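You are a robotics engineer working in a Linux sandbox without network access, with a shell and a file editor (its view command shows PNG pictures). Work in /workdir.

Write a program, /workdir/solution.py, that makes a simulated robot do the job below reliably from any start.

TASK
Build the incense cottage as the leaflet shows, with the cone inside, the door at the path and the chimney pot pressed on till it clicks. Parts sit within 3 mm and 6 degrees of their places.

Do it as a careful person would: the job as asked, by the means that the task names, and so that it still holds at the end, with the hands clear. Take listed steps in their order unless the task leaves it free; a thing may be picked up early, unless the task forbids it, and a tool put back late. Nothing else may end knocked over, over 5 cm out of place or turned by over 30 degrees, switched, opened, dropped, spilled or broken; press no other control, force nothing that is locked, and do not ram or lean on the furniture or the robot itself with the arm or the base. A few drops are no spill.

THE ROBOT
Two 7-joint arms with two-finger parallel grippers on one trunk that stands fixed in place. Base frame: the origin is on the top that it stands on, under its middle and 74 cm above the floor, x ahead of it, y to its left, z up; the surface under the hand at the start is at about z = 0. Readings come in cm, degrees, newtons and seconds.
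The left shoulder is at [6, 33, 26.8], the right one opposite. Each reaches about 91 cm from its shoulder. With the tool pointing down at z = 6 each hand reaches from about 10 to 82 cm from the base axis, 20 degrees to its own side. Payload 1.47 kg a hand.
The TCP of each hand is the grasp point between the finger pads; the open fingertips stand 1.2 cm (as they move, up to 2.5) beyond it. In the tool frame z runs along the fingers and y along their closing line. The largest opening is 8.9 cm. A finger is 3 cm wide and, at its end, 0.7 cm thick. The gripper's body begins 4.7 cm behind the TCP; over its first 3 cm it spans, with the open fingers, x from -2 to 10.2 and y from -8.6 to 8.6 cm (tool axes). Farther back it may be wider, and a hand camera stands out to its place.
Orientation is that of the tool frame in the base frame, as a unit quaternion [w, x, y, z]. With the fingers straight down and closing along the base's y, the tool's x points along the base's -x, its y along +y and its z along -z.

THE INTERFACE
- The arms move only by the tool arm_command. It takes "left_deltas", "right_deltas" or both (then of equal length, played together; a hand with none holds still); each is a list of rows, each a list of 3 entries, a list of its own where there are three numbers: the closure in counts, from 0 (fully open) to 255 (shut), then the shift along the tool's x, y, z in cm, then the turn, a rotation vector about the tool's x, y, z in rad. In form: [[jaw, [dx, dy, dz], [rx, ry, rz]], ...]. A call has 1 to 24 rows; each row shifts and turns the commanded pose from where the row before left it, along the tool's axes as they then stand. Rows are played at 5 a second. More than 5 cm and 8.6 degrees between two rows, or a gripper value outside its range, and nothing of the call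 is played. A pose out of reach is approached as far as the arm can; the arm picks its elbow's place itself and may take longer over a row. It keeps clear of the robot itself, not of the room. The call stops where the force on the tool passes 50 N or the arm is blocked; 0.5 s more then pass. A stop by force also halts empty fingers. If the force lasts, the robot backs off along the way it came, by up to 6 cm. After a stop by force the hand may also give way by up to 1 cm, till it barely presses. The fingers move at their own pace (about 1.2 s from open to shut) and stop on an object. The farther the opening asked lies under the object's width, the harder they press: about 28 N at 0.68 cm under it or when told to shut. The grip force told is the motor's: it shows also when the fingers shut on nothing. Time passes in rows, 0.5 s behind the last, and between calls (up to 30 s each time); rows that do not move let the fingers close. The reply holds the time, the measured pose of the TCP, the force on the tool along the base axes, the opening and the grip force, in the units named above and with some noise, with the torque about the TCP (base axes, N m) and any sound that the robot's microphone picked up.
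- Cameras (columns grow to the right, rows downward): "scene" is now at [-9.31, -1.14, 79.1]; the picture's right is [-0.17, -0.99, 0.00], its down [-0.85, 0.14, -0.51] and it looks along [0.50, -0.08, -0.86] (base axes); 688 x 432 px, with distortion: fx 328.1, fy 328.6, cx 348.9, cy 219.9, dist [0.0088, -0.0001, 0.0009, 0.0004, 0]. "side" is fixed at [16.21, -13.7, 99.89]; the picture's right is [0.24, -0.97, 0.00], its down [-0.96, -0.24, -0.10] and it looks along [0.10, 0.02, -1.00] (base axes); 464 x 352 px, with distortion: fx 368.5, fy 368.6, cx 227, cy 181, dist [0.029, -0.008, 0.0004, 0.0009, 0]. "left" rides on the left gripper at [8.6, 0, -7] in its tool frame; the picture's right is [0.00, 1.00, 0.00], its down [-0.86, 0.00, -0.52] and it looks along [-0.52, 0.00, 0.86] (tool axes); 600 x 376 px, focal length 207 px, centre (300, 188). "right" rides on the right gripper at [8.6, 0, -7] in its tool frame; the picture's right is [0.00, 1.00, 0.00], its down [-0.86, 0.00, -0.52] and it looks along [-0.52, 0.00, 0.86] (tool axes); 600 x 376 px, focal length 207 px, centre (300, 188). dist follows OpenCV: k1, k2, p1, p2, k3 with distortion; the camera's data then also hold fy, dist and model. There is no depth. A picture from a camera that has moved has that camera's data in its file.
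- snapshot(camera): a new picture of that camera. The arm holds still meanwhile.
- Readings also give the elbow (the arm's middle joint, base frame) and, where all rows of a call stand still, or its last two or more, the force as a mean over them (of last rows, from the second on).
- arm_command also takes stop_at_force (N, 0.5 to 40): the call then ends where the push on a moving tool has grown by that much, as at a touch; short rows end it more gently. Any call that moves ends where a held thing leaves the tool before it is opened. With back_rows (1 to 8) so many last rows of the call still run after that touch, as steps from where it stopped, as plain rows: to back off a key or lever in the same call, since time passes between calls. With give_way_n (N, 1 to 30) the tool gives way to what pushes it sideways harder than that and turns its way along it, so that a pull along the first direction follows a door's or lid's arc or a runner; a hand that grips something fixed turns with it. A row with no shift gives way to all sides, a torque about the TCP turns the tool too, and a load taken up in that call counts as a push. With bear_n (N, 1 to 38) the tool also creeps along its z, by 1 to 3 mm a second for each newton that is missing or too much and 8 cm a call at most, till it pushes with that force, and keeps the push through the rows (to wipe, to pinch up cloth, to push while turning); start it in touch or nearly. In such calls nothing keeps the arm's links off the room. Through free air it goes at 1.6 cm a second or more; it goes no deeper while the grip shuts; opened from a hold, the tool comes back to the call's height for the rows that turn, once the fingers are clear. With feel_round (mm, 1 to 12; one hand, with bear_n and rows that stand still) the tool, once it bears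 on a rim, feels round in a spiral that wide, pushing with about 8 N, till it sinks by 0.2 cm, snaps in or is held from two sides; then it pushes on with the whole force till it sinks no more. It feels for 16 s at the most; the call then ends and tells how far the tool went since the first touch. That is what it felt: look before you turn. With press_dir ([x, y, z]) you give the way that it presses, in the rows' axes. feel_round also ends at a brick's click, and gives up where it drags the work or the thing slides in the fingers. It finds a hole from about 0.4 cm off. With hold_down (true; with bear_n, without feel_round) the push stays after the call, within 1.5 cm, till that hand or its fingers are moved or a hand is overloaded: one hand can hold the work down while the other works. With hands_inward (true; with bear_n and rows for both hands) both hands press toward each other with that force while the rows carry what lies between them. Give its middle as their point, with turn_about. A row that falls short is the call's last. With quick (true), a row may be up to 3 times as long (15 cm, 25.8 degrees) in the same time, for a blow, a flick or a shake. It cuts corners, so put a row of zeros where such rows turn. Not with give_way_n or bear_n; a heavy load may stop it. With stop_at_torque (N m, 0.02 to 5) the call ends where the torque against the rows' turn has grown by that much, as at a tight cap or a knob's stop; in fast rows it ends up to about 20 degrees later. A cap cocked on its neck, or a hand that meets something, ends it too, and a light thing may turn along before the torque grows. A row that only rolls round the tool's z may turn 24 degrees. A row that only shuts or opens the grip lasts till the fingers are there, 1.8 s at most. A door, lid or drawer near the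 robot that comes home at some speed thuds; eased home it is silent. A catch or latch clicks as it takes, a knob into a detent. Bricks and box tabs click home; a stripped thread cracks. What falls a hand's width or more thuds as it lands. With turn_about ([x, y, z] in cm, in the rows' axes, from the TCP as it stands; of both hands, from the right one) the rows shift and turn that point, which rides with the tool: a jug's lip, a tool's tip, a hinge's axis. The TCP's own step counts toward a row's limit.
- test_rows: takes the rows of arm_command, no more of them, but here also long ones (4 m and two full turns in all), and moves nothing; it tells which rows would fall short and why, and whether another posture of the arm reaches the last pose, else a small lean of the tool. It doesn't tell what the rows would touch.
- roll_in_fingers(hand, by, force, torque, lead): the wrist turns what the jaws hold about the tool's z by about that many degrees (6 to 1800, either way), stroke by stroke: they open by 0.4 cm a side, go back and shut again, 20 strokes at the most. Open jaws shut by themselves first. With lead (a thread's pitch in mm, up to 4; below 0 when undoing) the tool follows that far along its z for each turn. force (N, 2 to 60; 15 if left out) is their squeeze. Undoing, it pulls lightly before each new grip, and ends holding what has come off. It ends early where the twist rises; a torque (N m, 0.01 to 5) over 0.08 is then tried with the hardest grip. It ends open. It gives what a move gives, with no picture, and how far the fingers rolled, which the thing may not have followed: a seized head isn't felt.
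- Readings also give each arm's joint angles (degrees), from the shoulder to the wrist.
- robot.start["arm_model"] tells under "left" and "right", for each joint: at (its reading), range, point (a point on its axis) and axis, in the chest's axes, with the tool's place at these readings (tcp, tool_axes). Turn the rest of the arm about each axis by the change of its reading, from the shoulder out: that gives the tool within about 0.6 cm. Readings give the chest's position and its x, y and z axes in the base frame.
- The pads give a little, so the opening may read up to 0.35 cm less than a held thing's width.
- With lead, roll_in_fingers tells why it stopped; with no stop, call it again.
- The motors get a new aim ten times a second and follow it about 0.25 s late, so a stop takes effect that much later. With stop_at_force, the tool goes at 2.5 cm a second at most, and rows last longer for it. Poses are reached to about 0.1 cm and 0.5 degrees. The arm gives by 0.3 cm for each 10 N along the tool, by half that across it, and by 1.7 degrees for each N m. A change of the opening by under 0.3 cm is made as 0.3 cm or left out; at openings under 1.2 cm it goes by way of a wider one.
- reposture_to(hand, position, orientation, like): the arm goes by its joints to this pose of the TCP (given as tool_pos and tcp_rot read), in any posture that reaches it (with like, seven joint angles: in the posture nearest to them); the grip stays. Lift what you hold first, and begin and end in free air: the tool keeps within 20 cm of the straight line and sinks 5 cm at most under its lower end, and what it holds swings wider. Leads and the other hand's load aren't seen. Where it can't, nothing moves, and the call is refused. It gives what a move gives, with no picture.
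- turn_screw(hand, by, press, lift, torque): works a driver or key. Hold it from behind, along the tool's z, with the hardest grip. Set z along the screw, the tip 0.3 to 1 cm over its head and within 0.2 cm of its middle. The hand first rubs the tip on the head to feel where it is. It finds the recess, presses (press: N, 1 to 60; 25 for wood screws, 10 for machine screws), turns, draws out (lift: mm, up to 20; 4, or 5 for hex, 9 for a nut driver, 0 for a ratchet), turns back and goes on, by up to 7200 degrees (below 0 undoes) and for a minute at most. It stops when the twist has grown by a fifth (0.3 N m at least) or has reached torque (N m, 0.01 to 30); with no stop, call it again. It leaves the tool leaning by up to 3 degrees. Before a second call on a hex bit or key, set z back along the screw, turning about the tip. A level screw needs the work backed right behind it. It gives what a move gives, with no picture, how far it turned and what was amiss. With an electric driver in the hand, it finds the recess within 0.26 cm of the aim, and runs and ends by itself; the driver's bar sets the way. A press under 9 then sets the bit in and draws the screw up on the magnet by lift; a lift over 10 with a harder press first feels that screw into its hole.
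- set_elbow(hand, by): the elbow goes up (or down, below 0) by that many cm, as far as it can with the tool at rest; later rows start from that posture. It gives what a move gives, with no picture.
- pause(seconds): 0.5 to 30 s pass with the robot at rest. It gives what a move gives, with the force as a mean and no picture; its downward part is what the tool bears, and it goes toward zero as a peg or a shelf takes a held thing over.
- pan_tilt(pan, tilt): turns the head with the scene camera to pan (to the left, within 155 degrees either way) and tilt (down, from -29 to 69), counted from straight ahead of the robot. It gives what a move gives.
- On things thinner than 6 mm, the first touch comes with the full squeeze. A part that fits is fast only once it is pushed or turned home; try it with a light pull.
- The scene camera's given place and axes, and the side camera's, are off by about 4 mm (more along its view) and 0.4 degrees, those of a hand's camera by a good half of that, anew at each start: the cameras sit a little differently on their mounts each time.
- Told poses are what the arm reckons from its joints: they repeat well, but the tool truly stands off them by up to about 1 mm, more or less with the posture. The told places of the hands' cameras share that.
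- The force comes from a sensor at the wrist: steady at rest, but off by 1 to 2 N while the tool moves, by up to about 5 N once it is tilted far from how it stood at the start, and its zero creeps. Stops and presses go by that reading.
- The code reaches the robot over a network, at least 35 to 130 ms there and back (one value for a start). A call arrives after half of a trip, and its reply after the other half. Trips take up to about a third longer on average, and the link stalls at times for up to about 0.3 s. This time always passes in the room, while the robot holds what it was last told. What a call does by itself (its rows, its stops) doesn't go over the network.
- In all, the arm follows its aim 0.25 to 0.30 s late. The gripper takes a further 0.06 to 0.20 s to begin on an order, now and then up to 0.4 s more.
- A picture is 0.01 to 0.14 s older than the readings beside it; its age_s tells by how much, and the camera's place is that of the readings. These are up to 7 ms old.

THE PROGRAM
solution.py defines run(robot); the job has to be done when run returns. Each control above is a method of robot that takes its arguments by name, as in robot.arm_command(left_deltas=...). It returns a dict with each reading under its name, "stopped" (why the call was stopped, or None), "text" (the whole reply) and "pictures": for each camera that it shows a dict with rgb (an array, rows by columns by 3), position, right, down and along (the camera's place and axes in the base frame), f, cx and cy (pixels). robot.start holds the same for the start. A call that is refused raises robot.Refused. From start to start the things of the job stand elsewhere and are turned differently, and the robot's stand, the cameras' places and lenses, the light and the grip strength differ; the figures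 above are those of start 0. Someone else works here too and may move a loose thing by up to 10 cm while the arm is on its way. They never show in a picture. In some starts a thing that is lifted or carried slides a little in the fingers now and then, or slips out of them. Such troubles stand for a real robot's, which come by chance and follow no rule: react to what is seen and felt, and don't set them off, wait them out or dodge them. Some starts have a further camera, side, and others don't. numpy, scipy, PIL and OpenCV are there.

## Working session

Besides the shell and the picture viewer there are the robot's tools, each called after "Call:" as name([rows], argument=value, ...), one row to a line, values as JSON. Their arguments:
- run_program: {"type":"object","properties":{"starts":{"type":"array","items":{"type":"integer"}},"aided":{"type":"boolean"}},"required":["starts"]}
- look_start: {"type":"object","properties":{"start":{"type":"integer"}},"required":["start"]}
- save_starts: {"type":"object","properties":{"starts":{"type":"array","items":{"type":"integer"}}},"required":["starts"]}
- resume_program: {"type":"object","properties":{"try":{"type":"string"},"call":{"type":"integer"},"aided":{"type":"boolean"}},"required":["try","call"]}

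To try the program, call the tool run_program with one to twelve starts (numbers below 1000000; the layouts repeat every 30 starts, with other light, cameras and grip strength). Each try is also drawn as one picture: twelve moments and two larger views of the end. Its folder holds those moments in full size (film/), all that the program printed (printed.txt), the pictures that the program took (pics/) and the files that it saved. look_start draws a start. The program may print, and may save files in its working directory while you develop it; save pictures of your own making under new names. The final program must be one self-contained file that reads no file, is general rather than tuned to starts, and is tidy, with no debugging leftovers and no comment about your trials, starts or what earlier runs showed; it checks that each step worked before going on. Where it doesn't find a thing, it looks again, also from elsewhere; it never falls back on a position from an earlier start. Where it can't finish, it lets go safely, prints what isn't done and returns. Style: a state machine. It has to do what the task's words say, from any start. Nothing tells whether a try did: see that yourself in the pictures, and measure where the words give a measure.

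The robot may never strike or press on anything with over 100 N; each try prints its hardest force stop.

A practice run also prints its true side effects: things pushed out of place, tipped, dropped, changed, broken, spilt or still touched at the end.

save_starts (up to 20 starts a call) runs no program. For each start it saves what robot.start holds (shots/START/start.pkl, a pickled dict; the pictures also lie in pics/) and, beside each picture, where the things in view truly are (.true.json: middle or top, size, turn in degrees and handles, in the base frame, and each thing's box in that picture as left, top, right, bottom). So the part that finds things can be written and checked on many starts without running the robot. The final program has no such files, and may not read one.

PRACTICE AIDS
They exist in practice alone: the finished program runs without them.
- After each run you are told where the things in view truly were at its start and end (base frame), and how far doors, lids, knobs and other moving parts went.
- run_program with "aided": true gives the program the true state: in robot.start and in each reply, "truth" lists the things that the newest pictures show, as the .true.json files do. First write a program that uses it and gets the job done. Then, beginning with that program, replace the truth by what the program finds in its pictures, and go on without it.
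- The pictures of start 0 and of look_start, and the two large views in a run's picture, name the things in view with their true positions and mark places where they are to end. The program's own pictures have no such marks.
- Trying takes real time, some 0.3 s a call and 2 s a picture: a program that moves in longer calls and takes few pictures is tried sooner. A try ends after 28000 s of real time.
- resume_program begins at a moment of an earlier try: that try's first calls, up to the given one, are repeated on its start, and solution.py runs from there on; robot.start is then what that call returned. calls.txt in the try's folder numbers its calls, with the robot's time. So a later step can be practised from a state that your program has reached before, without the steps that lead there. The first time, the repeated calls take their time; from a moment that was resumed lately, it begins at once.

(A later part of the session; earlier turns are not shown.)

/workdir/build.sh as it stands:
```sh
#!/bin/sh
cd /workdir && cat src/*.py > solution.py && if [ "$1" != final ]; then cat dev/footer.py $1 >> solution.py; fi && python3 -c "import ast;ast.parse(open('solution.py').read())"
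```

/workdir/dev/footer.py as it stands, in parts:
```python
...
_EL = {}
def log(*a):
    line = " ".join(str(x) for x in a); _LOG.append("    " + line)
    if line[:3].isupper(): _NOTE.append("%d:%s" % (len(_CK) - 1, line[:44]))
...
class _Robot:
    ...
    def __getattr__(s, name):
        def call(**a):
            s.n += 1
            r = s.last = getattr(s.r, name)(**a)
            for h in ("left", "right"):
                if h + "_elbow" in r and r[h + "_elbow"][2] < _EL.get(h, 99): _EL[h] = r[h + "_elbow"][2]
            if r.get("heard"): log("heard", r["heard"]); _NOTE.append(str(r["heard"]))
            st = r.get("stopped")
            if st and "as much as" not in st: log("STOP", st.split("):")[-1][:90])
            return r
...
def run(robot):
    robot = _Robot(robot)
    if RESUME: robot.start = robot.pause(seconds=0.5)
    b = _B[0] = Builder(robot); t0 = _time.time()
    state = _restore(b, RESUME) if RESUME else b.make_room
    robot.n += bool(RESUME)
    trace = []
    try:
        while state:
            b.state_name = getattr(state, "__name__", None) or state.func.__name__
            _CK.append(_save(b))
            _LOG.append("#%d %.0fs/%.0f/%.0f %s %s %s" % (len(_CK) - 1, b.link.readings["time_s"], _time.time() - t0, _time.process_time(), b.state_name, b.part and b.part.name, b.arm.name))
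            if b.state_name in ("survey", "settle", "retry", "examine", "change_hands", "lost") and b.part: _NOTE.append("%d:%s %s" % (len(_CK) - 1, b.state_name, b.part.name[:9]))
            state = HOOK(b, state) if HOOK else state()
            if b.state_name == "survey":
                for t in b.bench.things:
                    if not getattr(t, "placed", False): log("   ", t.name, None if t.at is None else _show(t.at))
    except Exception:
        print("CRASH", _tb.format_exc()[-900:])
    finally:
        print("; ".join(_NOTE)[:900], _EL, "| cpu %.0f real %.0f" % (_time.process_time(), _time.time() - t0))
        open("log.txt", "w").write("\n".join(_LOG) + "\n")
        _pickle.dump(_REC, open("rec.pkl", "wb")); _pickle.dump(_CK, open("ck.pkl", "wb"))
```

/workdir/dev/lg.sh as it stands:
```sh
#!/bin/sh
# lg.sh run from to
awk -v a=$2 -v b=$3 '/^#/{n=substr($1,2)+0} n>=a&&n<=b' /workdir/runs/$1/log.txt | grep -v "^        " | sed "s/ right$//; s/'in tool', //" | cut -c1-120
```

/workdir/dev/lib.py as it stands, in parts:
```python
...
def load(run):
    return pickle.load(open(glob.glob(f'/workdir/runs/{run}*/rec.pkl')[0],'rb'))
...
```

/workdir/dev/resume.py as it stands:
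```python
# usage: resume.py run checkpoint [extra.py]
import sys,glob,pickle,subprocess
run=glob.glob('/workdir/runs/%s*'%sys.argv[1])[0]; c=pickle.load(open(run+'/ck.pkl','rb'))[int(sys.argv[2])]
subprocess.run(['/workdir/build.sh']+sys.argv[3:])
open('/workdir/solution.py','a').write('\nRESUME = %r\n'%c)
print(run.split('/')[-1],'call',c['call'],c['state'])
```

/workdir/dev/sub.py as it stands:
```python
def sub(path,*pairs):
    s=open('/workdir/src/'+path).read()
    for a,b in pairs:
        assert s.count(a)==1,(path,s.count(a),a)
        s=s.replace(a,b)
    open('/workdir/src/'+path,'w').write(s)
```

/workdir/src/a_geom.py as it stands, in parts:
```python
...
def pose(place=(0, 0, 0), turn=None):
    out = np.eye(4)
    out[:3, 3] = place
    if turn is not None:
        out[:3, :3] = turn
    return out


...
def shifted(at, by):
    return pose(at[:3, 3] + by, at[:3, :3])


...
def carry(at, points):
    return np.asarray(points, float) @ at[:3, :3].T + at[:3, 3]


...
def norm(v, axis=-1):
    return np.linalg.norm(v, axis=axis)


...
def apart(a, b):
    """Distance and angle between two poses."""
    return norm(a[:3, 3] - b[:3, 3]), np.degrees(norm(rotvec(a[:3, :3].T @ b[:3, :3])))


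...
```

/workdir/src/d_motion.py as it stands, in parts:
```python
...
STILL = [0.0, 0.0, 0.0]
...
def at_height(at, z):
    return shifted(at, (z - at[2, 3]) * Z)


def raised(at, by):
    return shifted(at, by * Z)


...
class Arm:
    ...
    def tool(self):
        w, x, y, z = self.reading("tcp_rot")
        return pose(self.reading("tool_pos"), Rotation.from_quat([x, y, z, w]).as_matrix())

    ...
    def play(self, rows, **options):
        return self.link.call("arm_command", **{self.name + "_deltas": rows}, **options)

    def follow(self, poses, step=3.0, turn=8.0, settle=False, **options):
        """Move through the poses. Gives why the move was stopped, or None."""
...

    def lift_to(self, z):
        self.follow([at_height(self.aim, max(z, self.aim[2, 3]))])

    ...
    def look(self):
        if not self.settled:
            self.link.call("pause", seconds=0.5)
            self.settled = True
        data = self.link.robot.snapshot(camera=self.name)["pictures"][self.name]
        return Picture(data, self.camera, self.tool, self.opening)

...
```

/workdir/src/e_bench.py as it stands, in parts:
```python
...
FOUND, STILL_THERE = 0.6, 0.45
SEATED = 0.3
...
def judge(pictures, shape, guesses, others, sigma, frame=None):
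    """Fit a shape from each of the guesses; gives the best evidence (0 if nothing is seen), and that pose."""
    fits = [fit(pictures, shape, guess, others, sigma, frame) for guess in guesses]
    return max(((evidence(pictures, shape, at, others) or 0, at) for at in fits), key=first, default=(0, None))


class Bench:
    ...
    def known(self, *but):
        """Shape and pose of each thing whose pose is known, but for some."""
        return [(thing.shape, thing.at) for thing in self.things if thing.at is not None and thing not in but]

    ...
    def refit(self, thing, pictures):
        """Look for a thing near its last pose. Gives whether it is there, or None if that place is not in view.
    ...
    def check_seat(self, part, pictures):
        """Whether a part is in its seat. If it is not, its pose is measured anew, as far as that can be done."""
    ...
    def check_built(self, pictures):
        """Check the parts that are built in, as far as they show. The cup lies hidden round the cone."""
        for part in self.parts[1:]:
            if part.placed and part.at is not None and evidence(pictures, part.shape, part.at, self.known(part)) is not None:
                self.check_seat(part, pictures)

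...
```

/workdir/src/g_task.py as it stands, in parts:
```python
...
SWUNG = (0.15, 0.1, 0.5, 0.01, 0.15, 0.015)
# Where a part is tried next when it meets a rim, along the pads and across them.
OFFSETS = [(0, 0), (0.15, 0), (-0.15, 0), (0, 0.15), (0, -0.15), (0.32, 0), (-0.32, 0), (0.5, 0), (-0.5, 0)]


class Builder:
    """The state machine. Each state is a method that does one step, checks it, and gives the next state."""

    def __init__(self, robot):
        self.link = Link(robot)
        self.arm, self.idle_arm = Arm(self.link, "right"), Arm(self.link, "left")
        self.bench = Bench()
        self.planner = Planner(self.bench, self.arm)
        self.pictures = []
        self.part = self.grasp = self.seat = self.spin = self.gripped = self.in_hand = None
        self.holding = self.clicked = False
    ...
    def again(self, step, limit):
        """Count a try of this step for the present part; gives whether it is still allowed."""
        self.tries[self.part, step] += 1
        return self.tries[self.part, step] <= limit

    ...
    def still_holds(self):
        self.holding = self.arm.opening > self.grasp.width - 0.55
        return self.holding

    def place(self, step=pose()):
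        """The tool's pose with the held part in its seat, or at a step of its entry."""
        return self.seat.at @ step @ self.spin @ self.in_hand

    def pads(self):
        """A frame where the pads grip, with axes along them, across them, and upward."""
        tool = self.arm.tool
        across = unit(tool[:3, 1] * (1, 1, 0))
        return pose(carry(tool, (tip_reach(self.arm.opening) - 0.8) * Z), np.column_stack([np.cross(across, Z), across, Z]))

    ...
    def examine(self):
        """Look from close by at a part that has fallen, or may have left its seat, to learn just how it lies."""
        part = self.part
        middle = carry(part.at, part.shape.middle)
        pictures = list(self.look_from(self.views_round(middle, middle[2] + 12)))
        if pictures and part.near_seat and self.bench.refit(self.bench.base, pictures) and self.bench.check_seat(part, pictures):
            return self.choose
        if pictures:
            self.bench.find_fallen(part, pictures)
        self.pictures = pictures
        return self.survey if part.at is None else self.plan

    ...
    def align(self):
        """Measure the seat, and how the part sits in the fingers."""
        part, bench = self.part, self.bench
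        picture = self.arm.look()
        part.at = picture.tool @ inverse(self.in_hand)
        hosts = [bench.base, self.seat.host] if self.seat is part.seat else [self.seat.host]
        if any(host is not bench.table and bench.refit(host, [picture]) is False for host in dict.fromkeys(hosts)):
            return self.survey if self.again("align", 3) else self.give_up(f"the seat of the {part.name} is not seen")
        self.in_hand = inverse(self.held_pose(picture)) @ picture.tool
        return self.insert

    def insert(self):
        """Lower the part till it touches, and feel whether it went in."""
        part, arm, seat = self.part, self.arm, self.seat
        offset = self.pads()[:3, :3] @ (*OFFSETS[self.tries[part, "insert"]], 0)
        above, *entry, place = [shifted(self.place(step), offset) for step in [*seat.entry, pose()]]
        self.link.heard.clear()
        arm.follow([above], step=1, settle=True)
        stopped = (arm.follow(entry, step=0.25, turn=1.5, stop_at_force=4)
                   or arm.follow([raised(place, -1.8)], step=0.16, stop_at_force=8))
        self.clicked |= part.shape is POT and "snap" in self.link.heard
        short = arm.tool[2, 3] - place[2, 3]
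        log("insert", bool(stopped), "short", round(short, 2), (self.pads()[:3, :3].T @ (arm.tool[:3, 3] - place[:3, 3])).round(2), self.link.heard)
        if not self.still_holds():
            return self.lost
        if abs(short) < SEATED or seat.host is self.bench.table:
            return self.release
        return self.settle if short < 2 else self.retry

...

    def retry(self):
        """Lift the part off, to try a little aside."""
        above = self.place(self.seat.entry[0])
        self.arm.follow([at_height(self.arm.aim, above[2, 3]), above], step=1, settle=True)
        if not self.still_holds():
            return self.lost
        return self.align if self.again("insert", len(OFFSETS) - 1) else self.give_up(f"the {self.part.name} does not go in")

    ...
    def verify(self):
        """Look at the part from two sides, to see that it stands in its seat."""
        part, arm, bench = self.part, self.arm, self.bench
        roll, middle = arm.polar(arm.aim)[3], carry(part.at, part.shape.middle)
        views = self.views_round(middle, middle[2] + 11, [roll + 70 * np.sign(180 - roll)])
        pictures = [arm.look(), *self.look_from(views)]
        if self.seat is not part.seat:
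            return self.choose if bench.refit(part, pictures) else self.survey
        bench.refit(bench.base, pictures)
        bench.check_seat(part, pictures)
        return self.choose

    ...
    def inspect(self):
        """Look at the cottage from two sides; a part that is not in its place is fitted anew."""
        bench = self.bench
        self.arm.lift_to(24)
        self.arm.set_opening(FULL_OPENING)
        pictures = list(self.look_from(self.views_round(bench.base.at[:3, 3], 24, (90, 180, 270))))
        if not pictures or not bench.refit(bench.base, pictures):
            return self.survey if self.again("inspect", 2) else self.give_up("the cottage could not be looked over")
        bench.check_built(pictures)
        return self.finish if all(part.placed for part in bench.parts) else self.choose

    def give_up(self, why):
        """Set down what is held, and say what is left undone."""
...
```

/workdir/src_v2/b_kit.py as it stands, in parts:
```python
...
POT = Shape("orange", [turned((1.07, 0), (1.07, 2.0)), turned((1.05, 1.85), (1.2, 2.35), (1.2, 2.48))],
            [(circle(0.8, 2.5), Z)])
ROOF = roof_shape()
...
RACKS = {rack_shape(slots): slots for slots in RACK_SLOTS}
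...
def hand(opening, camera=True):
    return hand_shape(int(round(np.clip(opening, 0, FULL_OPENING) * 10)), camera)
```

Call:
resume_program(try="023_start6", call=47, aided=true)

```text
start 6: the program ran to its end; ended at 204 s after 69 calls; force stops 0; side effects: cottage cup is still touched; picture: runs/025_start6/film.png
truly, at the start (base frame, cm): cottage base middle [29.0, -12.0, 1.2], turned -90.0 degrees; door wall middle [27.8, 13.4, 4.9], turned -124.0 degrees; two-window wall middle [32.1, 10.4, 4.9], turned -124.0 degrees; end wall middle [31.6, -32.8, 4.9], turned -83.0 degrees; end wall middle [36.7, -32.2, 4.9], turned -83.0 degrees; tall fir middle [36.4, 7.5, 6.0], turned -124.0 degrees; short fir middle [26.4, -33.5, 4.5], turned -83.0 degrees; burner cup middle [7.7, -20.2, 1.1], turned 150.0 degrees; incense cone middle [13.6, -3.5, 1.7], turned 84.0 degrees; cottage roof middle [45.5, -8.0, 3.6], turned -90.0 degrees; chimney pot middle [46.6, -25.7, 1.3], turned -1.0 degrees; cottage leaflet middle [59.9, -12.0, 13.3], turned -90.0 degrees; mould divider middle [35.4, -53.5, 4.7], turned -90.0 degrees; mould divider middle [30.8, -53.5, 4.7], turned -90.0 degrees; wall rack middle [32.1, 10.4, 1.0], turned -124.0 degrees; divider rack middle [28.5, -53.5, 1.0], turned -90.0 degrees
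truly, at the end (base frame, cm): cottage base middle [29.1, -12.0, 1.2], turned -90.0 degrees; door wall middle [27.8, 13.4, 4.9], turned -124.0 degrees; two-window wall middle [32.1, 10.4, 4.9], turned -124.0 degrees; end wall middle [31.6, -32.8, 4.9], turned -83.0 degrees; end wall middle [36.7, -32.2, 4.9], turned -83.0 degrees; tall fir middle [36.4, 7.5, 6.0], turned -124.0 degrees; short fir middle [26.4, -33.5, 4.5], turned -83.0 degrees; burner cup middle [30.6, -8.8, 2.6], turned 62.0 degrees; incense cone middle [13.6, -3.5, 1.7], turned 84.0 degrees; cottage roof middle [45.5, -8.0, 3.6], turned -90.0 degrees; chimney pot middle [46.6, -25.7, 1.3], turned -1.0 degrees; wall rack middle [32.1, 10.4, 1.0], turned -124.0 degrees; panel rack middle [31.6, -32.8, 1.0], turned -83.0 degrees; cottage leaflet middle [59.9, -12.0, 13.3], turned -90.0 degrees; jar lid middle [28.5, 24.0, 1.7], turned -90.0 degrees; tumbler top middle [37.0, 24.0, 1.0], turned -90.0 degrees
(0.15, 0) short 0.97 [([30.2, -8.6, 3.5], 1)] [([30.6, -8.9, 3.0], 25)]
    regrip [([30.4, -8.7, 2.6], 0)]
    felt [([30.4, -8.8, 2.6], 1)] [([30.5, -8.9, 2.8], 9)]
(-0.2, 0) short 0.38 [([30.5, -8.8, 2.6], 0)] [([30.5, -8.8, 2.8], 7)]
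    regrip [([30.5, -8.8, 2.6], 1)]
    felt [([30.5, -8.8, 2.6], 1)] [([30.5, -8.8, 2.7], 6)]
(0, 0.2) short 0.41 [([30.5, -8.8, 2.6], 0)] [([30.5, -8.8, 2.7], 3)]
(0, -0.15) short 0.38 [([30.5, -8.8, 2.6], 0)] [([30.5, -8.8, 2.7], 4)]
(0.28, 0) short 0.43 [([30.5, -8.8, 2.6], 0)] [([30.5, -8.8, 2.7], 2)]
(-0.35, 0) short 0.37 [([30.5, -8.8, 2.6], 0)] [([30.6, -8.8, 2.7], 4)]
(0, -0.3) short 0.44 [([30.5, -8.8, 2.6], 0)] [([30.6, -8.8, 2.7], 2)]
(0.25, 0.25) short 0.41 [([30.5, -8.8, 2.6], 0)] [([30.5, -8.9, 2.7], 2)]
0:STOP  the held thing left the tool; the comm; 0:STOP  it sank and bears again, or is held fr; 0:STOP  the held thing left the tool; the comm; 0:STOP  it sank and bears again, or is held fr; 0:STOP  the held thing left the tool; the comm; 0:STOP  the held thing left the tool; the comm; 0:STOP  the held thing left the tool; the comm; 0:STOP  the held thing left the tool; the comm; 0:STOP  the held thing left the tool; the comm; 0:STOP  the held thing left the tool; the comm {'left': 55.21, 'right': 55.08} | cpu 1 real 96
```

```bash
cd /workdir && grep -E "^#.* insert" runs/023_start3/log.txt | cut -c1-60; cat > dev/x_feel.py <<'E'

def HOOK(b, state):
    arm, part, link, R = b.arm, b.part, b.link, b.link.robot
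    P = b.pads()[:3, :3]; out = []
    def tr(names):
        r = R.snapshot(camera="right")
        return " ".join("%s t%d" % (t["centre"], t["tilt"]) for t in r["truth"] if t["name"] in names)
    name = {"outer end wall": "end wall", "inner end wall": "end wall", "roof": "cottage roof"}.get(part.name, part.name)
    for off in OFFS:
        above, *entry, place = [shifted(b.place(step), P @ (*off, 0)) for step in [*b.seat.entry, pose()]]
        arm.follow([at_height(arm.aim, above[2, 3]), above], step=1, settle=True)
        st = arm.follow(entry, step=0.25, turn=1.5, stop_at_force=4) or arm.follow([raised(place, -1.8)], step=0.16, stop_at_force=FORCE)
        short = arm.tool[2, 3] - place[2, 3]
        line = "%s short %.2f %s" % (off, short, tr([name]))
        if 0.3 < short < 1.3:
            t1 = link.readings["time_s"]
            r = arm.play([[arm.jaw, STILL, STILL]] * 2, bear_n=8, feel_round=4, press_dir=(arm.tool[:3, :3].T @ -Z).tolist())
            arm.aim = arm.tool
            line += " | feel %.0fs %s %s %s" % (r["time_s"] - t1, (P.T @ (arm.tool[:3, 3] - b.place()[:3, 3])).round(2), str(r["stopped"])[30:50], tr([name, "cottage base"] + ALSO))
        print(line)
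    return None
FORCE, ALSO, OFFS = 5, [], [(0, 0), (0.2, 0), (-0.2, 0), (0, 0.2), (0, -0.2), (0.25, 0.25), (-0.3, 0.1)]
E
python3 dev/resume.py 023_start3 28 dev/x_feel.py
```

```text
#10 101s/142/31 insert burner cup right
#19 134s/170/33 insert incense cone right
#28 168s/200/34 insert two-window wall right
#37 200s/231/35 insert outer end wall right
#47 239s/267/36 insert inner end wall right
#56 274s/300/38 insert door wall right
#66 318s/341/40 insert roof right
#75 351s/367/41 insert chimney pot right
#86 398s/416/42 insert short fir right
#96 438s/449/44 insert tall fir right
023_start3 call 89 insert
```

Call:
resume_program(try="023_start3", call=89, aided=true)

```text
start 3: the program ran to its end; ended at 248 s after 39 calls; force stops 0; side effects: cottage back is still touched; picture: runs/026_start3/film.png
truly, at the start (base frame, cm): cottage base middle [30.3, -12.0, 1.2], turned -92.0 degrees; door wall middle [18.3, 11.3, 4.9], turned -96.0 degrees; two-window wall middle [23.4, 10.8, 4.9], turned -96.0 degrees; end wall middle [33.0, -32.7, 4.9], turned -80.0 degrees; end wall middle [38.2, -31.9, 4.9], turned -80.0 degrees; tall fir middle [28.6, 10.2, 6.0], turned -96.0 degrees; short fir middle [27.9, -33.6, 4.5], turned -80.0 degrees; burner cup middle [16.7, -7.0, 1.1], turned 45.0 degrees; incense cone middle [10.6, -9.3, 1.7], turned 85.0 degrees; cottage roof middle [44.6, -7.2, 3.6], turned -92.0 degrees; chimney pot middle [43.7, -19.5, 1.3], turned 19.0 degrees; cottage leaflet middle [59.9, -12.0, 13.3], turned -90.0 degrees; mould divider middle [35.4, -53.5, 4.7], turned -90.0 degrees; mould divider middle [30.8, -53.5, 4.7], turned -90.0 degrees; mould divider middle [26.2, -53.5, 4.7], turned -90.0 degrees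; wall rack middle [23.4, 10.8, 1.0], turned -96.0 degrees
truly, at the end (base frame, cm): cottage base middle [30.1, -12.1, 1.2], turned -93.0 degrees; door wall middle [18.3, 11.3, 4.9], turned -96.0 degrees; two-window wall middle [35.3, -9.1, 5.3], turned 88.0 degrees; end wall middle [33.0, -32.7, 4.9], turned -80.0 degrees; end wall middle [38.2, -31.9, 4.9], turned -80.0 degrees; tall fir middle [28.6, 10.2, 6.0], turned -96.0 degrees; short fir middle [27.9, -33.6, 4.5], turned -80.0 degrees; burner cup middle [31.7, -8.9, 2.6], turned -19.0 degrees; incense cone middle [31.8, -8.8, 4.7], turned -119.0 degrees; cottage roof middle [44.6, -7.2, 3.6], turned -92.0 degrees; chimney pot middle [43.7, -19.5, 1.3], turned 19.0 degrees; cottage leaflet middle [59.9, -12.0, 13.3], turned -90.0 degrees; wall rack middle [23.4, 10.8, 1.0], turned -96.0 degrees; panel rack middle [33.0, -32.7, 1.0], turned -80.0 degrees; tumbler top middle [37.0, 24.0, 1.0], turned -90.0 degrees; jar lid middle [28.5, 24.0, 1.7], turned -90.0 degrees
(0, 0) short 0.06 [35.4, -8.9, 5.3] t0
(0.2, 0) short 0.86 [35.4, -8.8, 6.1] t0 | feel 4s [-0.    0.06  0.07]  it sank and bears a [30.3, -12.0, 1.2] t0 [35.3, -9.0, 5.3] t0
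(-0.2, 0) short 0.89 [35.3, -9.1, 6.1] t1 | feel 4s [-0.02 -0.06  0.04]  it sank and bears a [30.3, -12.0, 1.2] t0 [35.4, -9.0, 5.3] t0
(0, 0.2) short 0.07 [35.3, -9.0, 5.3] t1
(0, -0.2) short 0.74 [35.4, -9.0, 6.0] t0 | feel 18s [-0.08  0.29  0.05]  [30.2, -12.1, 1.2] t0 [35.2, -9.0, 5.3] t2
(0.25, 0.25) short 0.91 [34.7, -8.8, 6.2] t1 | feel 11s [-0.17  0.17  0.05]  it sank and bears a [30.1, -12.1, 1.2] t0 [35.2, -9.1, 5.3] t0
(-0.3, 0.1) short 0.83 [35.3, -9.3, 6.1] t1 | feel 4s [-0.13 -0.    0.05]  it sank and bears a [30.1, -12.1, 1.2] t0 [35.3, -9.1, 5.3] t1
0:STOP  it sank and bears again, or is held fr; 0:STOP  it sank and bears again, or is held fr; 0:STOP  it sank and bears again, or is held fr; 0:STOP  it sank and bears again, or is held fr {'left': 55.0, 'right': 56.29} | cpu 1 real 118
```

```bash
cd /workdir && for r in 9 16 19 27 3; do grep -A1 -E "^#.* insert" runs/023_start$r/log.txt | grep -v "^--" | paste - - | sed -E 's/^#([0-9]+) [^ ]+ insert/\1/; s/ right\s+insert//' | cut -c1-75; echo; done
```

```text
22 burner cup True short 0.03 [-0.01 -0.03  0.03] []
31 incense cone True short 0.61 [-0.08  0.04  0.61] []
35 incense cone True short -0.08 [-0.09  0.02 -0.08] []
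44 two-window wall True short 0.01 [ 0.04 -0.01  0.01] []
53 outer end wall True short -0.0 [-0.04 -0.09 -0.  ] []
62 inner end wall True short 0.69 [-0.04 -0.05  0.69] []
72 door wall True short 0.84 [-0.06  0.17  0.84] []
76 door wall True short 0.81 [-0.09  0.07  0.81] []
86 roof True short 0.0 [-0.03 -0.01  0.  ] []
95 chimney pot True short -0.06 [ 0.1  -0.03 -0.06] []
106 short fir True short 0.09 [-0.06 -0.03  0.09] []
115 tall fir True short -0.08 [ 0.09 -0.   -0.08] []

15 burner cup True short 0.01 [-0.05  0.08  0.01] []
24 burner cup True short 0.09 [-0.01 -0.    0.09] []
33 incense cone True short -0.04 [-0.07  0.06 -0.04] []
42 two-window wall True short 0.02 [ 0.03 -0.01  0.02] []
51 outer end wall True short 0.72 [ 0.01 -0.01  0.72] []
61 inner end wall True short 0.46 [0.07 0.04 0.46] []
71 door wall True short -0.03 [ 0.06 -0.   -0.03] []
80 roof True short -0.07 [-0.06  0.03 -0.07] []
89 chimney pot True short -0.03 [-0.01 -0.04 -0.03] []
100 short fir True short 0.74 [ 0.02 -0.02  0.74] []
110 tall fir True short 0.03 [0.03 0.01 0.03] []

15 burner cup True short 0.06 [-0.02 -0.04  0.06] []
24 incense cone True short -0.07 [-0.    0.01 -0.07] []
33 two-window wall True short 0.01 [-0.01  0.07  0.01] []
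42 outer end wall True short -0.08 [-0.01 -0.02 -0.08] []
51 inner end wall True short 0.06 [0.03 0.01 0.06] []
60 door wall True short 0.78 [-0.06  0.08  0.78] []
70 roof True short -0.06 [-0.01  0.   -0.06] []
79 chimney pot True short -0.05 [ 0.   -0.06 -0.05] []
90 short fir True short 0.02 [ 0.01 -0.04  0.02] []
99 tall fir True short 0.67 [0.02 0.02 0.67] []

10 burner cup True short 0.74 [-0.04 -0.04  0.74] []
14 burner cup True short 0.82 [-0.04 -0.02  0.82] []
18 burner cup True short 0.01 [ 0.04 -0.01  0.01] []
27 incense cone True short 0.57 [-0.1  -0.01  0.57] []
31 incense cone True short -0.09 [-0.07 -0.06 -0.09] []
40 two-window wall True short 0.04 [-0.04  0.06  0.04] []
49 outer end wall True short 0.02 [-0.    0.    0.02] []
58 inner end wall True short 0.01 [-0.03 -0.05  0.01] []
67 door wall True short 0.04 [-0.04  0.09  0.04] []
76 roof True short -0.09 [-0.01  0.04 -0.09] []
85 chimney pot True short -0.12 [ 0.05 -0.04 -0.12] []
96 short fir True short 0.02 [0.04 0.02 0.02] []
105 tall fir True short -0.03 [ 0.02 -0.01 -0.03] []

10 burner cup True short 0.11 [0.01 0.01 0.11] []
19 incense cone True short -0.01 [ 0.05  0.06 -0.01] []
28 two-window wall True short 0.04 [ 0.01 -0.02  0.04] []
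37 outer end wall True short 0.81 [-0.1  -0.03  0.81] []
47 inner end wall True short -0.01 [ 0.07 -0.04 -0.01] []
56 door wall True short 0.88 [-0.09  0.1   0.88] []
66 roof True short -0.08 [-0.03  0.07 -0.08] []
75 chimney pot True short -0.03 [ 0.02 -0.03 -0.03] []
86 short fir True short 0.78 [ 0.02 -0.04  0.78] []
96 tall fir True short 0.04 [-0.01 -0.06  0.04] []
```

```bash
cd /workdir && dev/lg.sh 023_start16 5 13 | grep -v "refit [brtodcsi][^u]"; cat > /tmp/a.py <<'E'
exec(open('/workdir/dev/lib.py').read())
for d in load('023_start16')[8:16]:
    if d['state'] in('approach','take'):
      for cam in (False,True):
        p=carry(d['tool'],hand(d['opening'],cam).skin); r=norm(p[:,:2]-(6,-33)); k=r.argmin()
        print(d['state'],round(r[k],2),p[k].round(1),hand(d['opening'],cam).skin[k].round(1))
E
python3 /tmp/a.py; head -5 runs/023_start9/calls.txt; dev/lg.sh 023_start9 17 29 | grep -E "^#|option"
```

```text
#5 56s/109/28 plan burner cup
    option 15.7 table righting tilts 22 22 rolls 177.0 139.0 True
#6 56s/123/29 approach burner cup
    picture 8 ([11.9, -26.1, 1.1], -162.0, 0, [2.15, -0.13, 8.63])
    refit burner cup 0.83 [-0.09 -0.04  0.  ] 0.0
#7 90s/128/29 take burner cup
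    SHORT 3.62 0.2
    TAKE FAILED fell short None
    SHORT 2.13 0.2
#8 93s/129/29 survey burner cup
    picture 9 ([11.9, -26.1, 1.1], -162.0, 0, [-28.03, 14.29, 31.82])
    picture 10 ([11.9, -26.1, 1.1], -162.0, 0, [-26.77, 1.54, 31.86])
    picture 11 ([11.9, -26.1, 1.1], -162.0, 0, [-38.84, 11.95, 31.98])
    refit burner cup 0.91 [ 0.11  0.08 -0.01] 1.2
    refit outer end wall 0.91 [0.03 0.01 0.02] 0.1
    faces []
#9 110s/142/31 choose burner cup
#10 110s/142/31 plan burner cup
    option 23.7 table righting tilts 45 45 rolls 4.0 245.0 True
#11 110s/145/32 approach burner cup
    picture 12 ([11.9, -26.1, 1.1], -162.0, 0, [-4.75, 0.13, 7.54])
    refit burner cup 1.0 [-0.03 -0.07  0.  ] 0.0
#12 124s/151/32 take burner cup
    picture 13 ([11.9, -26.1, 1.1], -162.0, 0, [0.02, 0.12, 2.59])
    refit burner cup 0.99 [-0.03  0.01  0.07] 0.0
    gripped 2.79 [-0.7, -0.3, 0.2] [0.057 0.078 0.035]
#13 131s/156/32 carry burner cup
approach 8.08 [ 12.9 -28.8   8.3] [-1.6  2.5  2.4]
approach 7.62 [ 11.8 -28.   20.7] [-6.5  1.2 -9. ]
approach 8.11 [  9.5 -25.7   9.2] [1.6 2.5 2.4]
approach 7.46 [  9.7 -26.5  21.7] [10.8  2.  -6. ]
take 7.99 [  9.4 -25.8   2.4] [1.6 2.5 2.4]
take 7.33 [  9.6 -26.6  14.8] [10.8  2.  -6. ]
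1 1.4 s arm_command
2 2.2 s arm_command
3 7.6 s arm_command
4 10.8 s arm_command
5 10.9 s test_rows
#17 151s/174/38 plan burner cup
    option 2.2 base  tilts 15 15 rolls 171.0 77.0 True
#18 151s/176/39 approach burner cup
#19 161s/180/39 take burner cup
#20 167s/185/39 carry burner cup
#21 172s/189/39 align burner cup
#22 172s/190/39 insert burner cup
#23 178s/195/39 release burner cup
#24 181s/197/39 verify burner cup
#25 185s/201/39 choose burner cup
#26 185s/201/39 plan incense cone
    option 13.2 burner cup  tilts 30 30 rolls 188.0 186.0 True
#27 185s/202/40 approach incense cone
#28 191s/205/40 take incense cone
#29 199s/211/40 carry incense cone
```

```bash
cd /workdir && cat > /tmp/e2.py <<'E'
exec(open('/workdir/dev/sub.py').read())
s=open('/workdir/src/g_task.py').read()
def cut(a,b): return s[s.index(a):s.index(b)]
sub('g_task.py',
(cut('OFFSETS = ','\n\nclass Builder'),'OFFSETS = [(0, 0), (0, 0), (0.15, 0), (-0.15, 0), (0, 0.15), (0, -0.15), (0.35, 0), (-0.35, 0)]\n'),
(cut('        hosts = [bench.base, self.seat.host]','            return self.survey if self.again("align"'),
'''        hosts = [bench.base] * (self.seat is part.seat) + [self.seat.host] * (self.seat.host.shape in (ROOF, *RACKS))
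        if any(bench.refit(host, [picture]) is False for host in hosts):
'''),
(cut('        stopped = (arm.follow(entry','    def retry('),'''        stopped = (arm.follow(entry, step=0.25, turn=1.5, settle=True, stop_at_force=4)
                   or arm.follow([raised(place, 1.2), raised(place, -1.8)], step=0.16, stop_at_force=6))
        log("insert", bool(stopped), "short", (self.pads()[:3, :3].T @ (arm.tool[:3, 3] - place[:3, 3])).round(2), self.link.heard)
        if self.still_holds() and seat.host is not self.bench.table and SEATED < self.shortfall() < 1.4:
            arm.feel_round()
            log("FELT", (self.pads()[:3, :3].T @ (arm.tool[:3, 3] - place[:3, 3])).round(2))
        self.clicked |= part.shape is POT and "snap" in self.link.heard
        if not self.still_holds():
            return self.lost
        if abs(self.shortfall()) < SEATED or seat.host is self.bench.table:
            return self.release
        return self.settle if self.shortfall() < 2 else self.retry

    def settle(self):
        """The hand stopped too high or too low: look whether the part is in its seat, and has slid in the fingers."""
        goal = self.seat.at @ self.spin
        score, at = judge([self.arm.look()], self.part.shape, [raised(goal, z) for z in (0, 0.4, 0.85)],
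                          self.bench.known(self.part), SWUNG, self.pads())
        log("over seat", round(score, 2), (self.pads()[:3, :3].T @ (at[:3, 3] - goal[:3, 3])).round(2))
        return self.release if score > STILL_THERE and apart(at, goal)[0] < 1.5 * SEATED else self.retry

'''),
('''    def pads(self):''','''    def shortfall(self):
        return self.arm.tool[2, 3] - self.place()[2, 3]

    def pads(self):'''),
('''        bench.check_seat(part, pictures)
        return self.choose
''','''        bench.check_built(pictures)
        bench.check_seat(part, pictures)
        return self.choose
'''),
('"""Look at the part from two sides, to see that it stands in its seat."""','"""Look at the part from two sides, to see that it stands in its seat, and its neighbours in theirs."""'),
)
sub('d_motion.py',
('''    def lift_to(self''','''    def feel_round(self):
        """Feel for the hole with a held part that bears on its rim."""
        self.play([[self.jaw, STILL, STILL]] * 2, bear_n=8, feel_round=4, press_dir=(-self.tool[2, :3]).tolist())
        self.aim, self.settled = self.tool, False

    def lift_to(self'''))
f=open('/workdir/dev/footer.py').read()
f=f.replace('''            if r.get("heard")''','''            if r.get("right_elbow", [0, 0, 99])[2] < 35 and _EL.get("ck") != len(_CK): _EL["ck"] = len(_CK); log("ELBOW", r["right_elbow"][2], r["right_tool_pos"])
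            if r.get("heard")''').replace('if st and "as much as" not in st:','if st and "as much as" not in st and "it sank" not in st:').replace('''[:900], _EL, "| cpu''','''[:900], "| cpu''')
open('/workdir/dev/footer.py','w').write(f)
E
python3 /tmp/e2.py && ./build.sh && cat > dev/chk.py <<'E'
# chk.py run-prefix : errors of the end state, from the last truth of each thing
import sys,pickle,glob,numpy as np
SEATS={'burner cup':[(-3.2,1.4,2.6,None)],'incense cone':[(-3.2,1.4,4.7,None)],'two-window wall':[(-3.2,4.95,5.28,0)],'door wall':[(-3.2,-2.15,5.28,0)],'end wall':[(-7.95,1.4,5.28,90),(1.55,1.4,5.28,90)],'cottage roof':[(-3.2,1.4,12.0,0)],'chimney pot':[(-3.2,1.4,15.9,None)],'short fir':[(7.6,-2.5,4.9,0)],'tall fir':[(6.8,4.0,6.4,0)]}
for run in sorted(glob.glob('/workdir/runs/%s*/rec.pkl'%sys.argv[1])):
    R=pickle.load(open(run,'rb')); last={}
    for d in R:
        names=[t['name'] for t in d['truth'] or []]
        for n in set(names):
            ts=[t for t in d['truth'] if t['name']==n]
            if n!='end wall' or len(ts)==2: last[n]=ts
    b=last['cottage base'][0]; a=np.radians(b['yaw']); Rz=np.array([[np.cos(a),-np.sin(a)],[np.sin(a),np.cos(a)]]); out=[]; worst=0
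    for n,ss in SEATS.items():
        for t in last.get(n,[]):
            e=min(np.linalg.norm(np.array(t['centre'])-(*(b['centre'][:2]+Rz@s[:2]),s[2])) for s in ss); worst=max(worst,e)
            ya=0 if ss[0][3] is None else abs((t['yaw']-b['yaw']-ss[0][3]+90)%180-90)
            if e>0.22 or t['tilt']>2 or ya>3: out.append('%s %.2f tilt %d yaw %d'%(n,e,t['tilt'],ya))
    print(run.split('/')[-2],'worst %.2f'%worst,'pot',last['chimney pot'][0]['centre'][2],out)
E
python3 dev/chk.py 023
```

```text
023_start16 worst 0.12 pot 15.9 []
023_start19 worst 0.11 pot 15.9 []
023_start27 worst 0.14 pot 15.9 []
023_start3 worst 0.18 pot 15.9 []
023_start6 worst 27.59 pot 1.3 ['burner cup 1.05 tilt 7 yaw 0', 'incense cone 17.87 tilt 0 yaw 0', 'two-window wall 19.29 tilt 0 yaw 34', 'door wall 22.22 tilt 0 yaw 34', 'end wall 19.29 tilt 0 yaw 83', 'end wall 19.69 tilt 0 yaw 83', 'cottage roof 17.30 tilt 0 yaw 0', 'chimney pot 27.59 tilt 0 yaw 0', 'short fir 13.91 tilt 0 yaw 7', 'tall fir 26.52 tilt 0 yaw 34']
023_start9 worst 0.60 pot 15.9 ['end wall 0.60 tilt 9 yaw 0']
```

Call:
run_program(starts=[6,7,10,2,8,12], aided=true)

```text
start 6: the program ran to its end; ended at 504 s after 281 calls; force stops 0; side effects: none; picture: runs/027_start6/film.png
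truly, at the start (base frame, cm): cottage base middle [29.0, -12.0, 1.2], turned -90.0 degrees; door wall middle [27.8, 13.4, 4.9], turned -124.0 degrees; two-window wall middle [32.1, 10.4, 4.9], turned -124.0 degrees; end wall middle [31.6, -32.8, 4.9], turned -83.0 degrees; end wall middle [36.7, -32.2, 4.9], turned -83.0 degrees; tall fir middle [36.4, 7.5, 6.0], turned -124.0 degrees; short fir middle [26.4, -33.5, 4.5], turned -83.0 degrees; burner cup middle [7.7, -20.2, 1.1], turned 150.0 degrees; incense cone middle [13.6, -3.5, 1.7], turned 84.0 degrees; cottage roof middle [45.5, -8.0, 3.6], turned -90.0 degrees; chimney pot middle [46.6, -25.7, 1.3], turned -1.0 degrees; cottage leaflet middle [59.9, -12.0, 13.3], turned -90.0 degrees; mould divider middle [35.4, -53.5, 4.7], turned -90.0 degrees; mould divider middle [30.8, -53.5, 4.7], turned -90.0 degrees; wall rack middle [32.1, 10.4, 1.0], turned -124.0 degrees; divider rack middle [28.5, -53.5, 1.0], turned -90.0 degrees
truly, at the end (base frame, cm): cottage base middle [29.0, -12.0, 1.2], turned -90.0 degrees; door wall middle [26.9, -8.7, 5.3], turned -90.0 degrees; two-window wall middle [34.0, -8.7, 5.3], turned 90.0 degrees; end wall middle [30.5, -13.5, 5.3], turned 1.0 degrees; end wall middle [30.4, -4.0, 5.3], turned -180.0 degrees; tall fir middle [33.1, -18.7, 6.4], turned 92.0 degrees; short fir middle [26.5, -19.6, 4.9], turned -91.0 degrees; burner cup middle [30.4, -8.8, 2.6], turned 120.0 degrees; incense cone middle [30.5, -8.7, 4.7], turned -84.0 degrees; cottage roof middle [30.4, -8.6, 12.0], turned 90.0 degrees; chimney pot middle [30.4, -8.6, 15.9], turned -81.0 degrees; vanity slab middle [31.0, 49.0, 1.0], turned -90.0 degrees; panel rack middle [31.6, -32.8, 1.0], turned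 -83.0 degrees; cottage leaflet middle [59.9, -12.0, 13.3], turned -90.0 degrees; wall rack middle [32.1, 10.4, 1.0], turned -124.0 degrees; cotton jar middle [32.0, 32.5, 2.5], turned -90.0 degrees
37:FELT [0.04 0.06 0.02]; snap; 84:FELT [-0.04  0.12  0.03] | cpu 54 real 504

start 7: the program ran to its end; ended at 716 s after 390 calls; force stops 0; side effects: none; picture: runs/027_start7/film.png
truly, at the start (base frame, cm): cottage base middle [36.0, -12.0, 1.2], turned -90.0 degrees; door wall middle [33.2, 6.8, 4.9], turned -68.0 degrees; two-window wall middle [38.0, 8.8, 4.9], turned -68.0 degrees; end wall middle [37.5, -31.8, 4.9], turned -103.0 degrees; end wall middle [42.6, -32.9, 4.9], turned -103.0 degrees; tall fir middle [42.8, 10.8, 6.0], turned -68.0 degrees; short fir middle [32.4, -30.6, 4.5], turned -103.0 degrees; burner cup middle [18.1, -29.4, 1.1], turned 53.0 degrees; incense cone middle [18.6, -16.3, 1.7], turned 137.0 degrees; cottage roof middle [50.5, -8.0, 3.6], turned -90.0 degrees; chimney pot middle [51.2, -25.8, 1.3], turned -76.0 degrees; mould divider middle [40.4, -53.5, 4.7], turned -90.0 degrees; mould divider middle [35.8, -53.5, 4.7], turned -90.0 degrees; mould divider middle [31.2, -53.5, 4.7], turned -90.0 degrees; divider rack middle [33.5, -53.5, 1.0], turned -90.0 degrees; mould divider middle [26.6, -53.5, 4.7], turned -90.0 degrees
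truly, at the end (base frame, cm): cottage base middle [36.0, -12.0, 1.2], turned -90.0 degrees; door wall middle [33.8, -8.8, 5.3], turned 90.0 degrees; two-window wall middle [41.0, -8.8, 5.3], turned 90.0 degrees; end wall middle [37.4, -4.0, 5.3], turned -180.0 degrees; end wall middle [37.4, -13.6, 5.3], turned 0.0 degrees; tall fir middle [40.0, -18.8, 6.4], turned -90.0 degrees; short fir middle [33.5, -19.6, 4.9], turned -90.0 degrees; burner cup middle [37.5, -8.8, 2.6], turned -40.0 degrees; incense cone middle [37.4, -8.7, 4.7], turned -144.0 degrees; cottage roof middle [37.2, -8.9, 12.0], turned 90.0 degrees; chimney pot middle [37.2, -8.9, 15.9], turned -180.0 degrees; cottage leaflet middle [64.9, -12.0, 13.3], turned -90.0 degrees; panel rack middle [37.5, -31.8, 1.0], turned -103.0 degrees; vanity slab middle [36.0, 49.0, 1.0], turned -90.0 degrees; wall rack middle [38.0, 8.8, 1.0], turned -68.0 degrees
8:STOP  the held thing left the tool; the comm; 8:TRAVEL FAILED stopped in row 8 (right hand):; 9:lost burner cu; 9:LOST burner cup [ 29.57 -17.76   7.7 ]; 10:survey burner cu; 51:STOP  the held thing left the tool; the comm; 51:TRAVEL FAILED stopped in row 4 (right hand):; 52:lost inner end; 52:LOST inner end wall [ 42.51 -31.91  18.87]; 53:survey inner end; 60:FELT [0.12 0.28 0.07]; 87:FELT [ 0.07  0.08 -0.03]; 89:UNSEATED roof 0.34 0.61 0.78 3.5; 89:UNSEATED chimney pot 0.35 0.96 0.71 0.1; 91:examine roof; 91:UNSEATED roof 0.38 0.4 0.18 4.3; 101:examine chimney p; snap; 112:UNSEATED chimney pot 0.37 0.76 0.48 0.6; 114:examine chimney p | cpu 107 real 716

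start 10: the program ran to its end; ended at 614 s after 345 calls; force stops 0; side effects: none; picture: runs/027_start10/film.png
truly, at the start (base frame, cm): cottage base middle [30.8, -22.8, 1.2], turned -95.0 degrees; door wall middle [29.4, 2.1, 4.9], turned -101.0 degrees; two-window wall middle [34.5, 1.1, 4.9], turned -101.0 degrees; end wall middle [38.4, -41.6, 4.9], turned -85.0 degrees; end wall middle [43.6, -41.2, 4.9], turned -85.0 degrees; tall fir middle [39.6, 0.0, 6.0], turned -101.0 degrees; short fir middle [33.2, -42.0, 4.5], turned -85.0 degrees; burner cup middle [17.5, -34.9, 1.1], turned 5.0 degrees; incense cone middle [12.1, -15.0, 1.7], turned -54.0 degrees; cottage roof middle [49.8, -16.8, 3.6], turned -93.0 degrees; chimney pot middle [50.6, -33.6, 1.3], turned 116.0 degrees; wall rack middle [34.5, 1.1, 1.0], turned -101.0 degrees; panel rack middle [38.4, -41.6, 1.0], turned -85.0 degrees; cottage leaflet middle [64.9, -22.0, 13.3], turned -90.0 degrees; mould divider middle [40.4, -63.5, 4.7], turned -90.0 degrees; mould divider middle [35.8, -63.5, 4.7], turned -90.0 degrees
truly, at the end (base frame, cm): cottage base middle [30.8, -22.8, 1.2], turned -95.0 degrees; door wall middle [28.9, -19.5, 5.3], turned 85.0 degrees; two-window wall middle [36.0, -20.1, 5.3], turned 85.0 degrees; end wall middle [32.1, -24.5, 5.3], turned -5.0 degrees; end wall middle [32.8, -15.0, 5.3], turned 175.0 degrees; tall fir middle [34.2, -29.9, 6.4], turned 85.0 degrees; short fir middle [27.6, -30.2, 4.9], turned 85.0 degrees; burner cup middle [32.4, -19.8, 2.6], turned 156.0 degrees; incense cone middle [32.5, -19.7, 4.7], turned 6.0 degrees; cottage roof middle [32.5, -19.7, 12.0], turned 85.0 degrees; chimney pot middle [32.5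, -19.7, 15.9], turned 149.0 degrees; panel rack middle [38.4, -41.6, 1.0], turned -85.0 degrees; cottage leaflet middle [64.9, -22.0, 13.3], turned -90.0 degrees; wall rack middle [34.5, 1.1, 1.0], turned -101.0 degrees; vanity slab middle [36.0, 39.0, 1.0], turned -90.0 degrees
8:STOP  the held thing left the tool; the comm; 8:TRAVEL FAILED stopped in row 5 (right hand):; 9:lost burner cu; 9:LOST burner cup [ 21.51 -31.41   7.74]; 10:survey burner cu; 14:ELBOW 28.92 [18.62, -35.46, 5.8]; 15:STOP  the held thing left the tool; the comm; 15:TRAVEL FAILED stopped in row 14 (right hand); 16:lost burner cu; 16:LOST burner cup [ 32.32 -19.71   7.53]; 17:survey burner cu; 19:examine burner cu; 19:ELBOW 30.39 [27.92, -27.52, 15.6]; snap; 95:ELBOW 25.69 [33.26, -42.01, 14.12]; 96:ELBOW 25.41 [33.21, -42.06, 11.3]; 101:ELBOW 31.11 [24.96, -28.85, 15.83]; 112:ELBOW 34.2 [28.07, -23.94, 24.01]; 113:ELBOW 32.38 [31.85, -25.65, 33.02] | cpu 69 real 575

start 2: the program ran to its end; ended at 495 s after 289 calls; force stops 0; side effects: none; picture: runs/027_start2/film.png
truly, at the start (base frame, cm): cottage base middle [35.9, -18.5, 1.2], turned -87.0 degrees; door wall middle [24.7, 2.4, 4.9], turned -74.0 degrees; two-window wall middle [29.7, 3.8, 4.9], turned -74.0 degrees; end wall middle [35.2, -38.2, 4.9], turned -90.0 degrees; end wall middle [40.4, -38.2, 4.9], turned -90.0 degrees; tall fir middle [34.7, 5.2, 6.0], turned -74.0 degrees; short fir middle [30.0, -38.2, 4.5], turned -90.0 degrees; burner cup middle [22.4, -37.6, 1.1], turned 13.0 degrees; incense cone middle [21.3, -19.7, 1.7], turned -161.0 degrees; cottage roof middle [50.5, -13.0, 3.6], turned -90.0 degrees; chimney pot middle [48.7, -26.4, 1.3], turned -113.0 degrees; mould divider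 middle [35.8, -58.5, 4.7], turned -90.0 degrees; mould divider middle [40.4, -58.5, 4.7], turned -90.0 degrees; mould divider middle [31.2, -58.5, 4.7], turned -90.0 degrees; mould divider middle [26.6, -58.5, 4.7], turned -90.0 degrees; divider rack middle [33.5, -58.5, 1.0], turned -90.0 degrees
truly, at the end (base frame, cm): cottage base middle [35.9, -18.5, 1.2], turned -87.0 degrees; door wall middle [33.5, -15.4, 5.3], turned 93.0 degrees; two-window wall middle [40.7, -15.0, 5.3], turned -87.0 degrees; end wall middle [36.9, -10.4, 5.3], turned 3.0 degrees; end wall middle [37.4, -19.9, 5.3], turned 3.0 degrees; tall fir middle [40.3, -25.0, 6.4], turned -87.0 degrees; short fir middle [33.8, -26.2, 4.9], turned -88.0 degrees; burner cup middle [37.1, -15.2, 2.6], turned -66.0 degrees; incense cone middle [37.2, -15.2, 4.7], turned -64.0 degrees; cottage roof middle [37.1, -15.2, 12.0], turned 93.0 degrees; chimney pot middle [37.1, -15.2, 15.9], turned -112.0 degrees; panel rack middle [35.2, -38.2, 1.0], turned -90.0 degrees; cottage leaflet middle [64.9, -17.0, 13.3], turned -90.0 degrees; vanity slab middle [36.0, 44.0, 1.0], turned -90.0 degrees; wall rack middle [29.7, 3.8, 1.0], turned -74.0 degrees
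55:FELT [ 0.02  0.24 -0.2 ]; snap; 86:UNSEATED chimney pot 0.72 0.81 0.47 0.6; 88:examine chimney p | cpu 54 real 492

start 8: the program ran to its end; ended at 483 s after 276 calls; force stops 0; side effects: none; picture: runs/027_start8/film.png
truly, at the start (base frame, cm): cottage base middle [30.5, -12.8, 1.2], turned 80.0 degrees; door wall middle [22.7, 10.6, 4.9], turned -104.0 degrees; two-window wall middle [27.8, 9.4, 4.9], turned -104.0 degrees; end wall middle [32.0, -33.8, 4.9], turned -86.0 degrees; end wall middle [37.2, -33.5, 4.9], turned -86.0 degrees; tall fir middle [32.9, 8.1, 6.0], turned -104.0 degrees; short fir middle [26.8, -34.2, 4.5], turned -86.0 degrees; burner cup middle [50.8, 6.7, 1.1], turned -164.0 degrees; incense cone middle [14.3, -13.3, 1.7], turned 155.0 degrees; cottage roof middle [50.0, -8.5, 3.6], turned -94.0 degrees; chimney pot middle [43.9, -20.4, 1.3], turned -163.0 degrees; mould divider middle [35.8, -53.5, 4.7], turned -90.0 degrees; cottage leaflet middle [64.9, -12.0, 13.3], turned -90.0 degrees; mould divider middle [40.4, -53.5, 4.7], turned -90.0 degrees; mould divider middle [31.2, -53.5, 4.7], turned -90.0 degrees; mould divider middle [26.6, -53.5, 4.7], turned -90.0 degrees
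truly, at the end (base frame, cm): cottage base middle [30.0, -13.2, 1.2], turned 79.0 degrees; door wall middle [31.5, -16.8, 5.3], turned -101.0 degrees; two-window wall middle [24.5, -15.4, 5.3], turned -101.0 degrees; end wall middle [27.1, -20.8, 5.3], turned -11.0 degrees; end wall middle [28.9, -11.5, 5.3], turned 169.0 degrees; tall fir middle [27.4, -5.8, 6.4], turned -101.0 degrees; short fir middle [33.9, -6.3, 4.9], turned 78.0 degrees; burner cup middle [28.0, -16.1, 2.6], turned -29.0 degrees; incense cone middle [28.1, -16.1, 4.7], turned 92.0 degrees; cottage roof middle [28.0, -16.1, 12.0], turned 79.0 degrees; chimney pot middle [28.0, -16.1, 15.9], turned -73.0 degrees; panel rack middle [31.9, -33.8, 1.0], turned -86.0 degrees; vanity slab middle [36.0, 49.0, 1.0], turned -90.0 degrees; wall rack middle [27.8, 9.3, 1.0], turned -104.0 degrees; cottage leaflet middle [64.9, -12.0, 13.3], turned -90.0 degrees
10:FELT [-0.24  0.73 -0.1 ]; snap | cpu 54 real 494

start 12: the program ran to its end; ended at 502 s after 273 calls; force stops 0; side effects: none; picture: runs/027_start12/film.png
truly, at the start (base frame, cm): cottage base middle [34.7, -13.3, 1.2], turned -95.0 degrees; door wall middle [29.9, 9.2, 4.9], turned -82.0 degrees; two-window wall middle [35.0, 9.9, 4.9], turned -82.0 degrees; end wall middle [27.1, -33.9, 4.9], turned -89.0 degrees; end wall middle [32.3, -33.8, 4.9], turned -89.0 degrees; tall fir middle [40.2, 10.6, 6.0], turned -82.0 degrees; short fir middle [21.9, -34.0, 4.5], turned -89.0 degrees; burner cup middle [19.6, -9.4, 1.1], turned 83.0 degrees; incense cone middle [14.9, -12.3, 1.7], turned 67.0 degrees; cottage roof middle [49.5, -13.5, 3.6], turned -92.0 degrees; chimney pot middle [49.3, -23.5,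 1.3], turned 103.0 degrees; mould divider middle [31.2, -53.5, 4.7], turned -90.0 degrees; mould divider middle [35.8, -53.5, 4.7], turned -90.0 degrees; mould divider middle [26.6, -53.5, 4.7], turned -90.0 degrees; mould divider middle [40.4, -53.5, 4.7], turned -90.0 degrees; cottage leaflet middle [64.9, -12.0, 13.3], turned -90.0 degrees
truly, at the end (base frame, cm): cottage base middle [34.7, -13.3, 1.2], turned -95.0 degrees; door wall middle [32.9, -9.9, 5.3], turned -96.0 degrees; two-window wall middle [39.9, -10.5, 5.3], turned 85.0 degrees; end wall middle [36.0, -15.0, 5.3], turned -5.0 degrees; end wall middle [36.9, -5.5, 5.3], turned 175.0 degrees; tall fir middle [38.0, -20.4, 6.4], turned -95.0 degrees; short fir middle [31.5, -20.6, 4.9], turned -95.0 degrees; burner cup middle [36.3, -10.3, 2.6], turned 8.0 degrees; incense cone middle [36.4, -10.2, 4.7], turned 101.0 degrees; cottage roof middle [36.4, -10.2, 12.0], turned 85.0 degrees; chimney pot middle [36.4, -10.2, 15.9], turned 113.0 degrees; vanity slab middle [36.0, 49.0, 1.0], turned -90.0 degrees; cottage leaflet middle [64.9, -12.0, 13.3], turned -90.0 degrees; panel rack middle [27.1, -33.9, 1.0], turned -89.0 degrees; wall rack middle [35.0, 9.9, 1.0], turned -82.0 degrees
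10:FELT [-0.09  0.1   0.1 ]; 55:FELT [-0.05 -0.09  0.02]; snap; 81:ELBOW 15.22 [21.89, -33.96, 7.1]; 86:ELBOW 32.31 [28.81, -19.34, 15.88]; 97:ELBOW 34.79 [32.2, -14.94, 23.97]; 98:ELBOW 34.1 [36.36, -15.71, 33.02] | cpu 54 real 513
```

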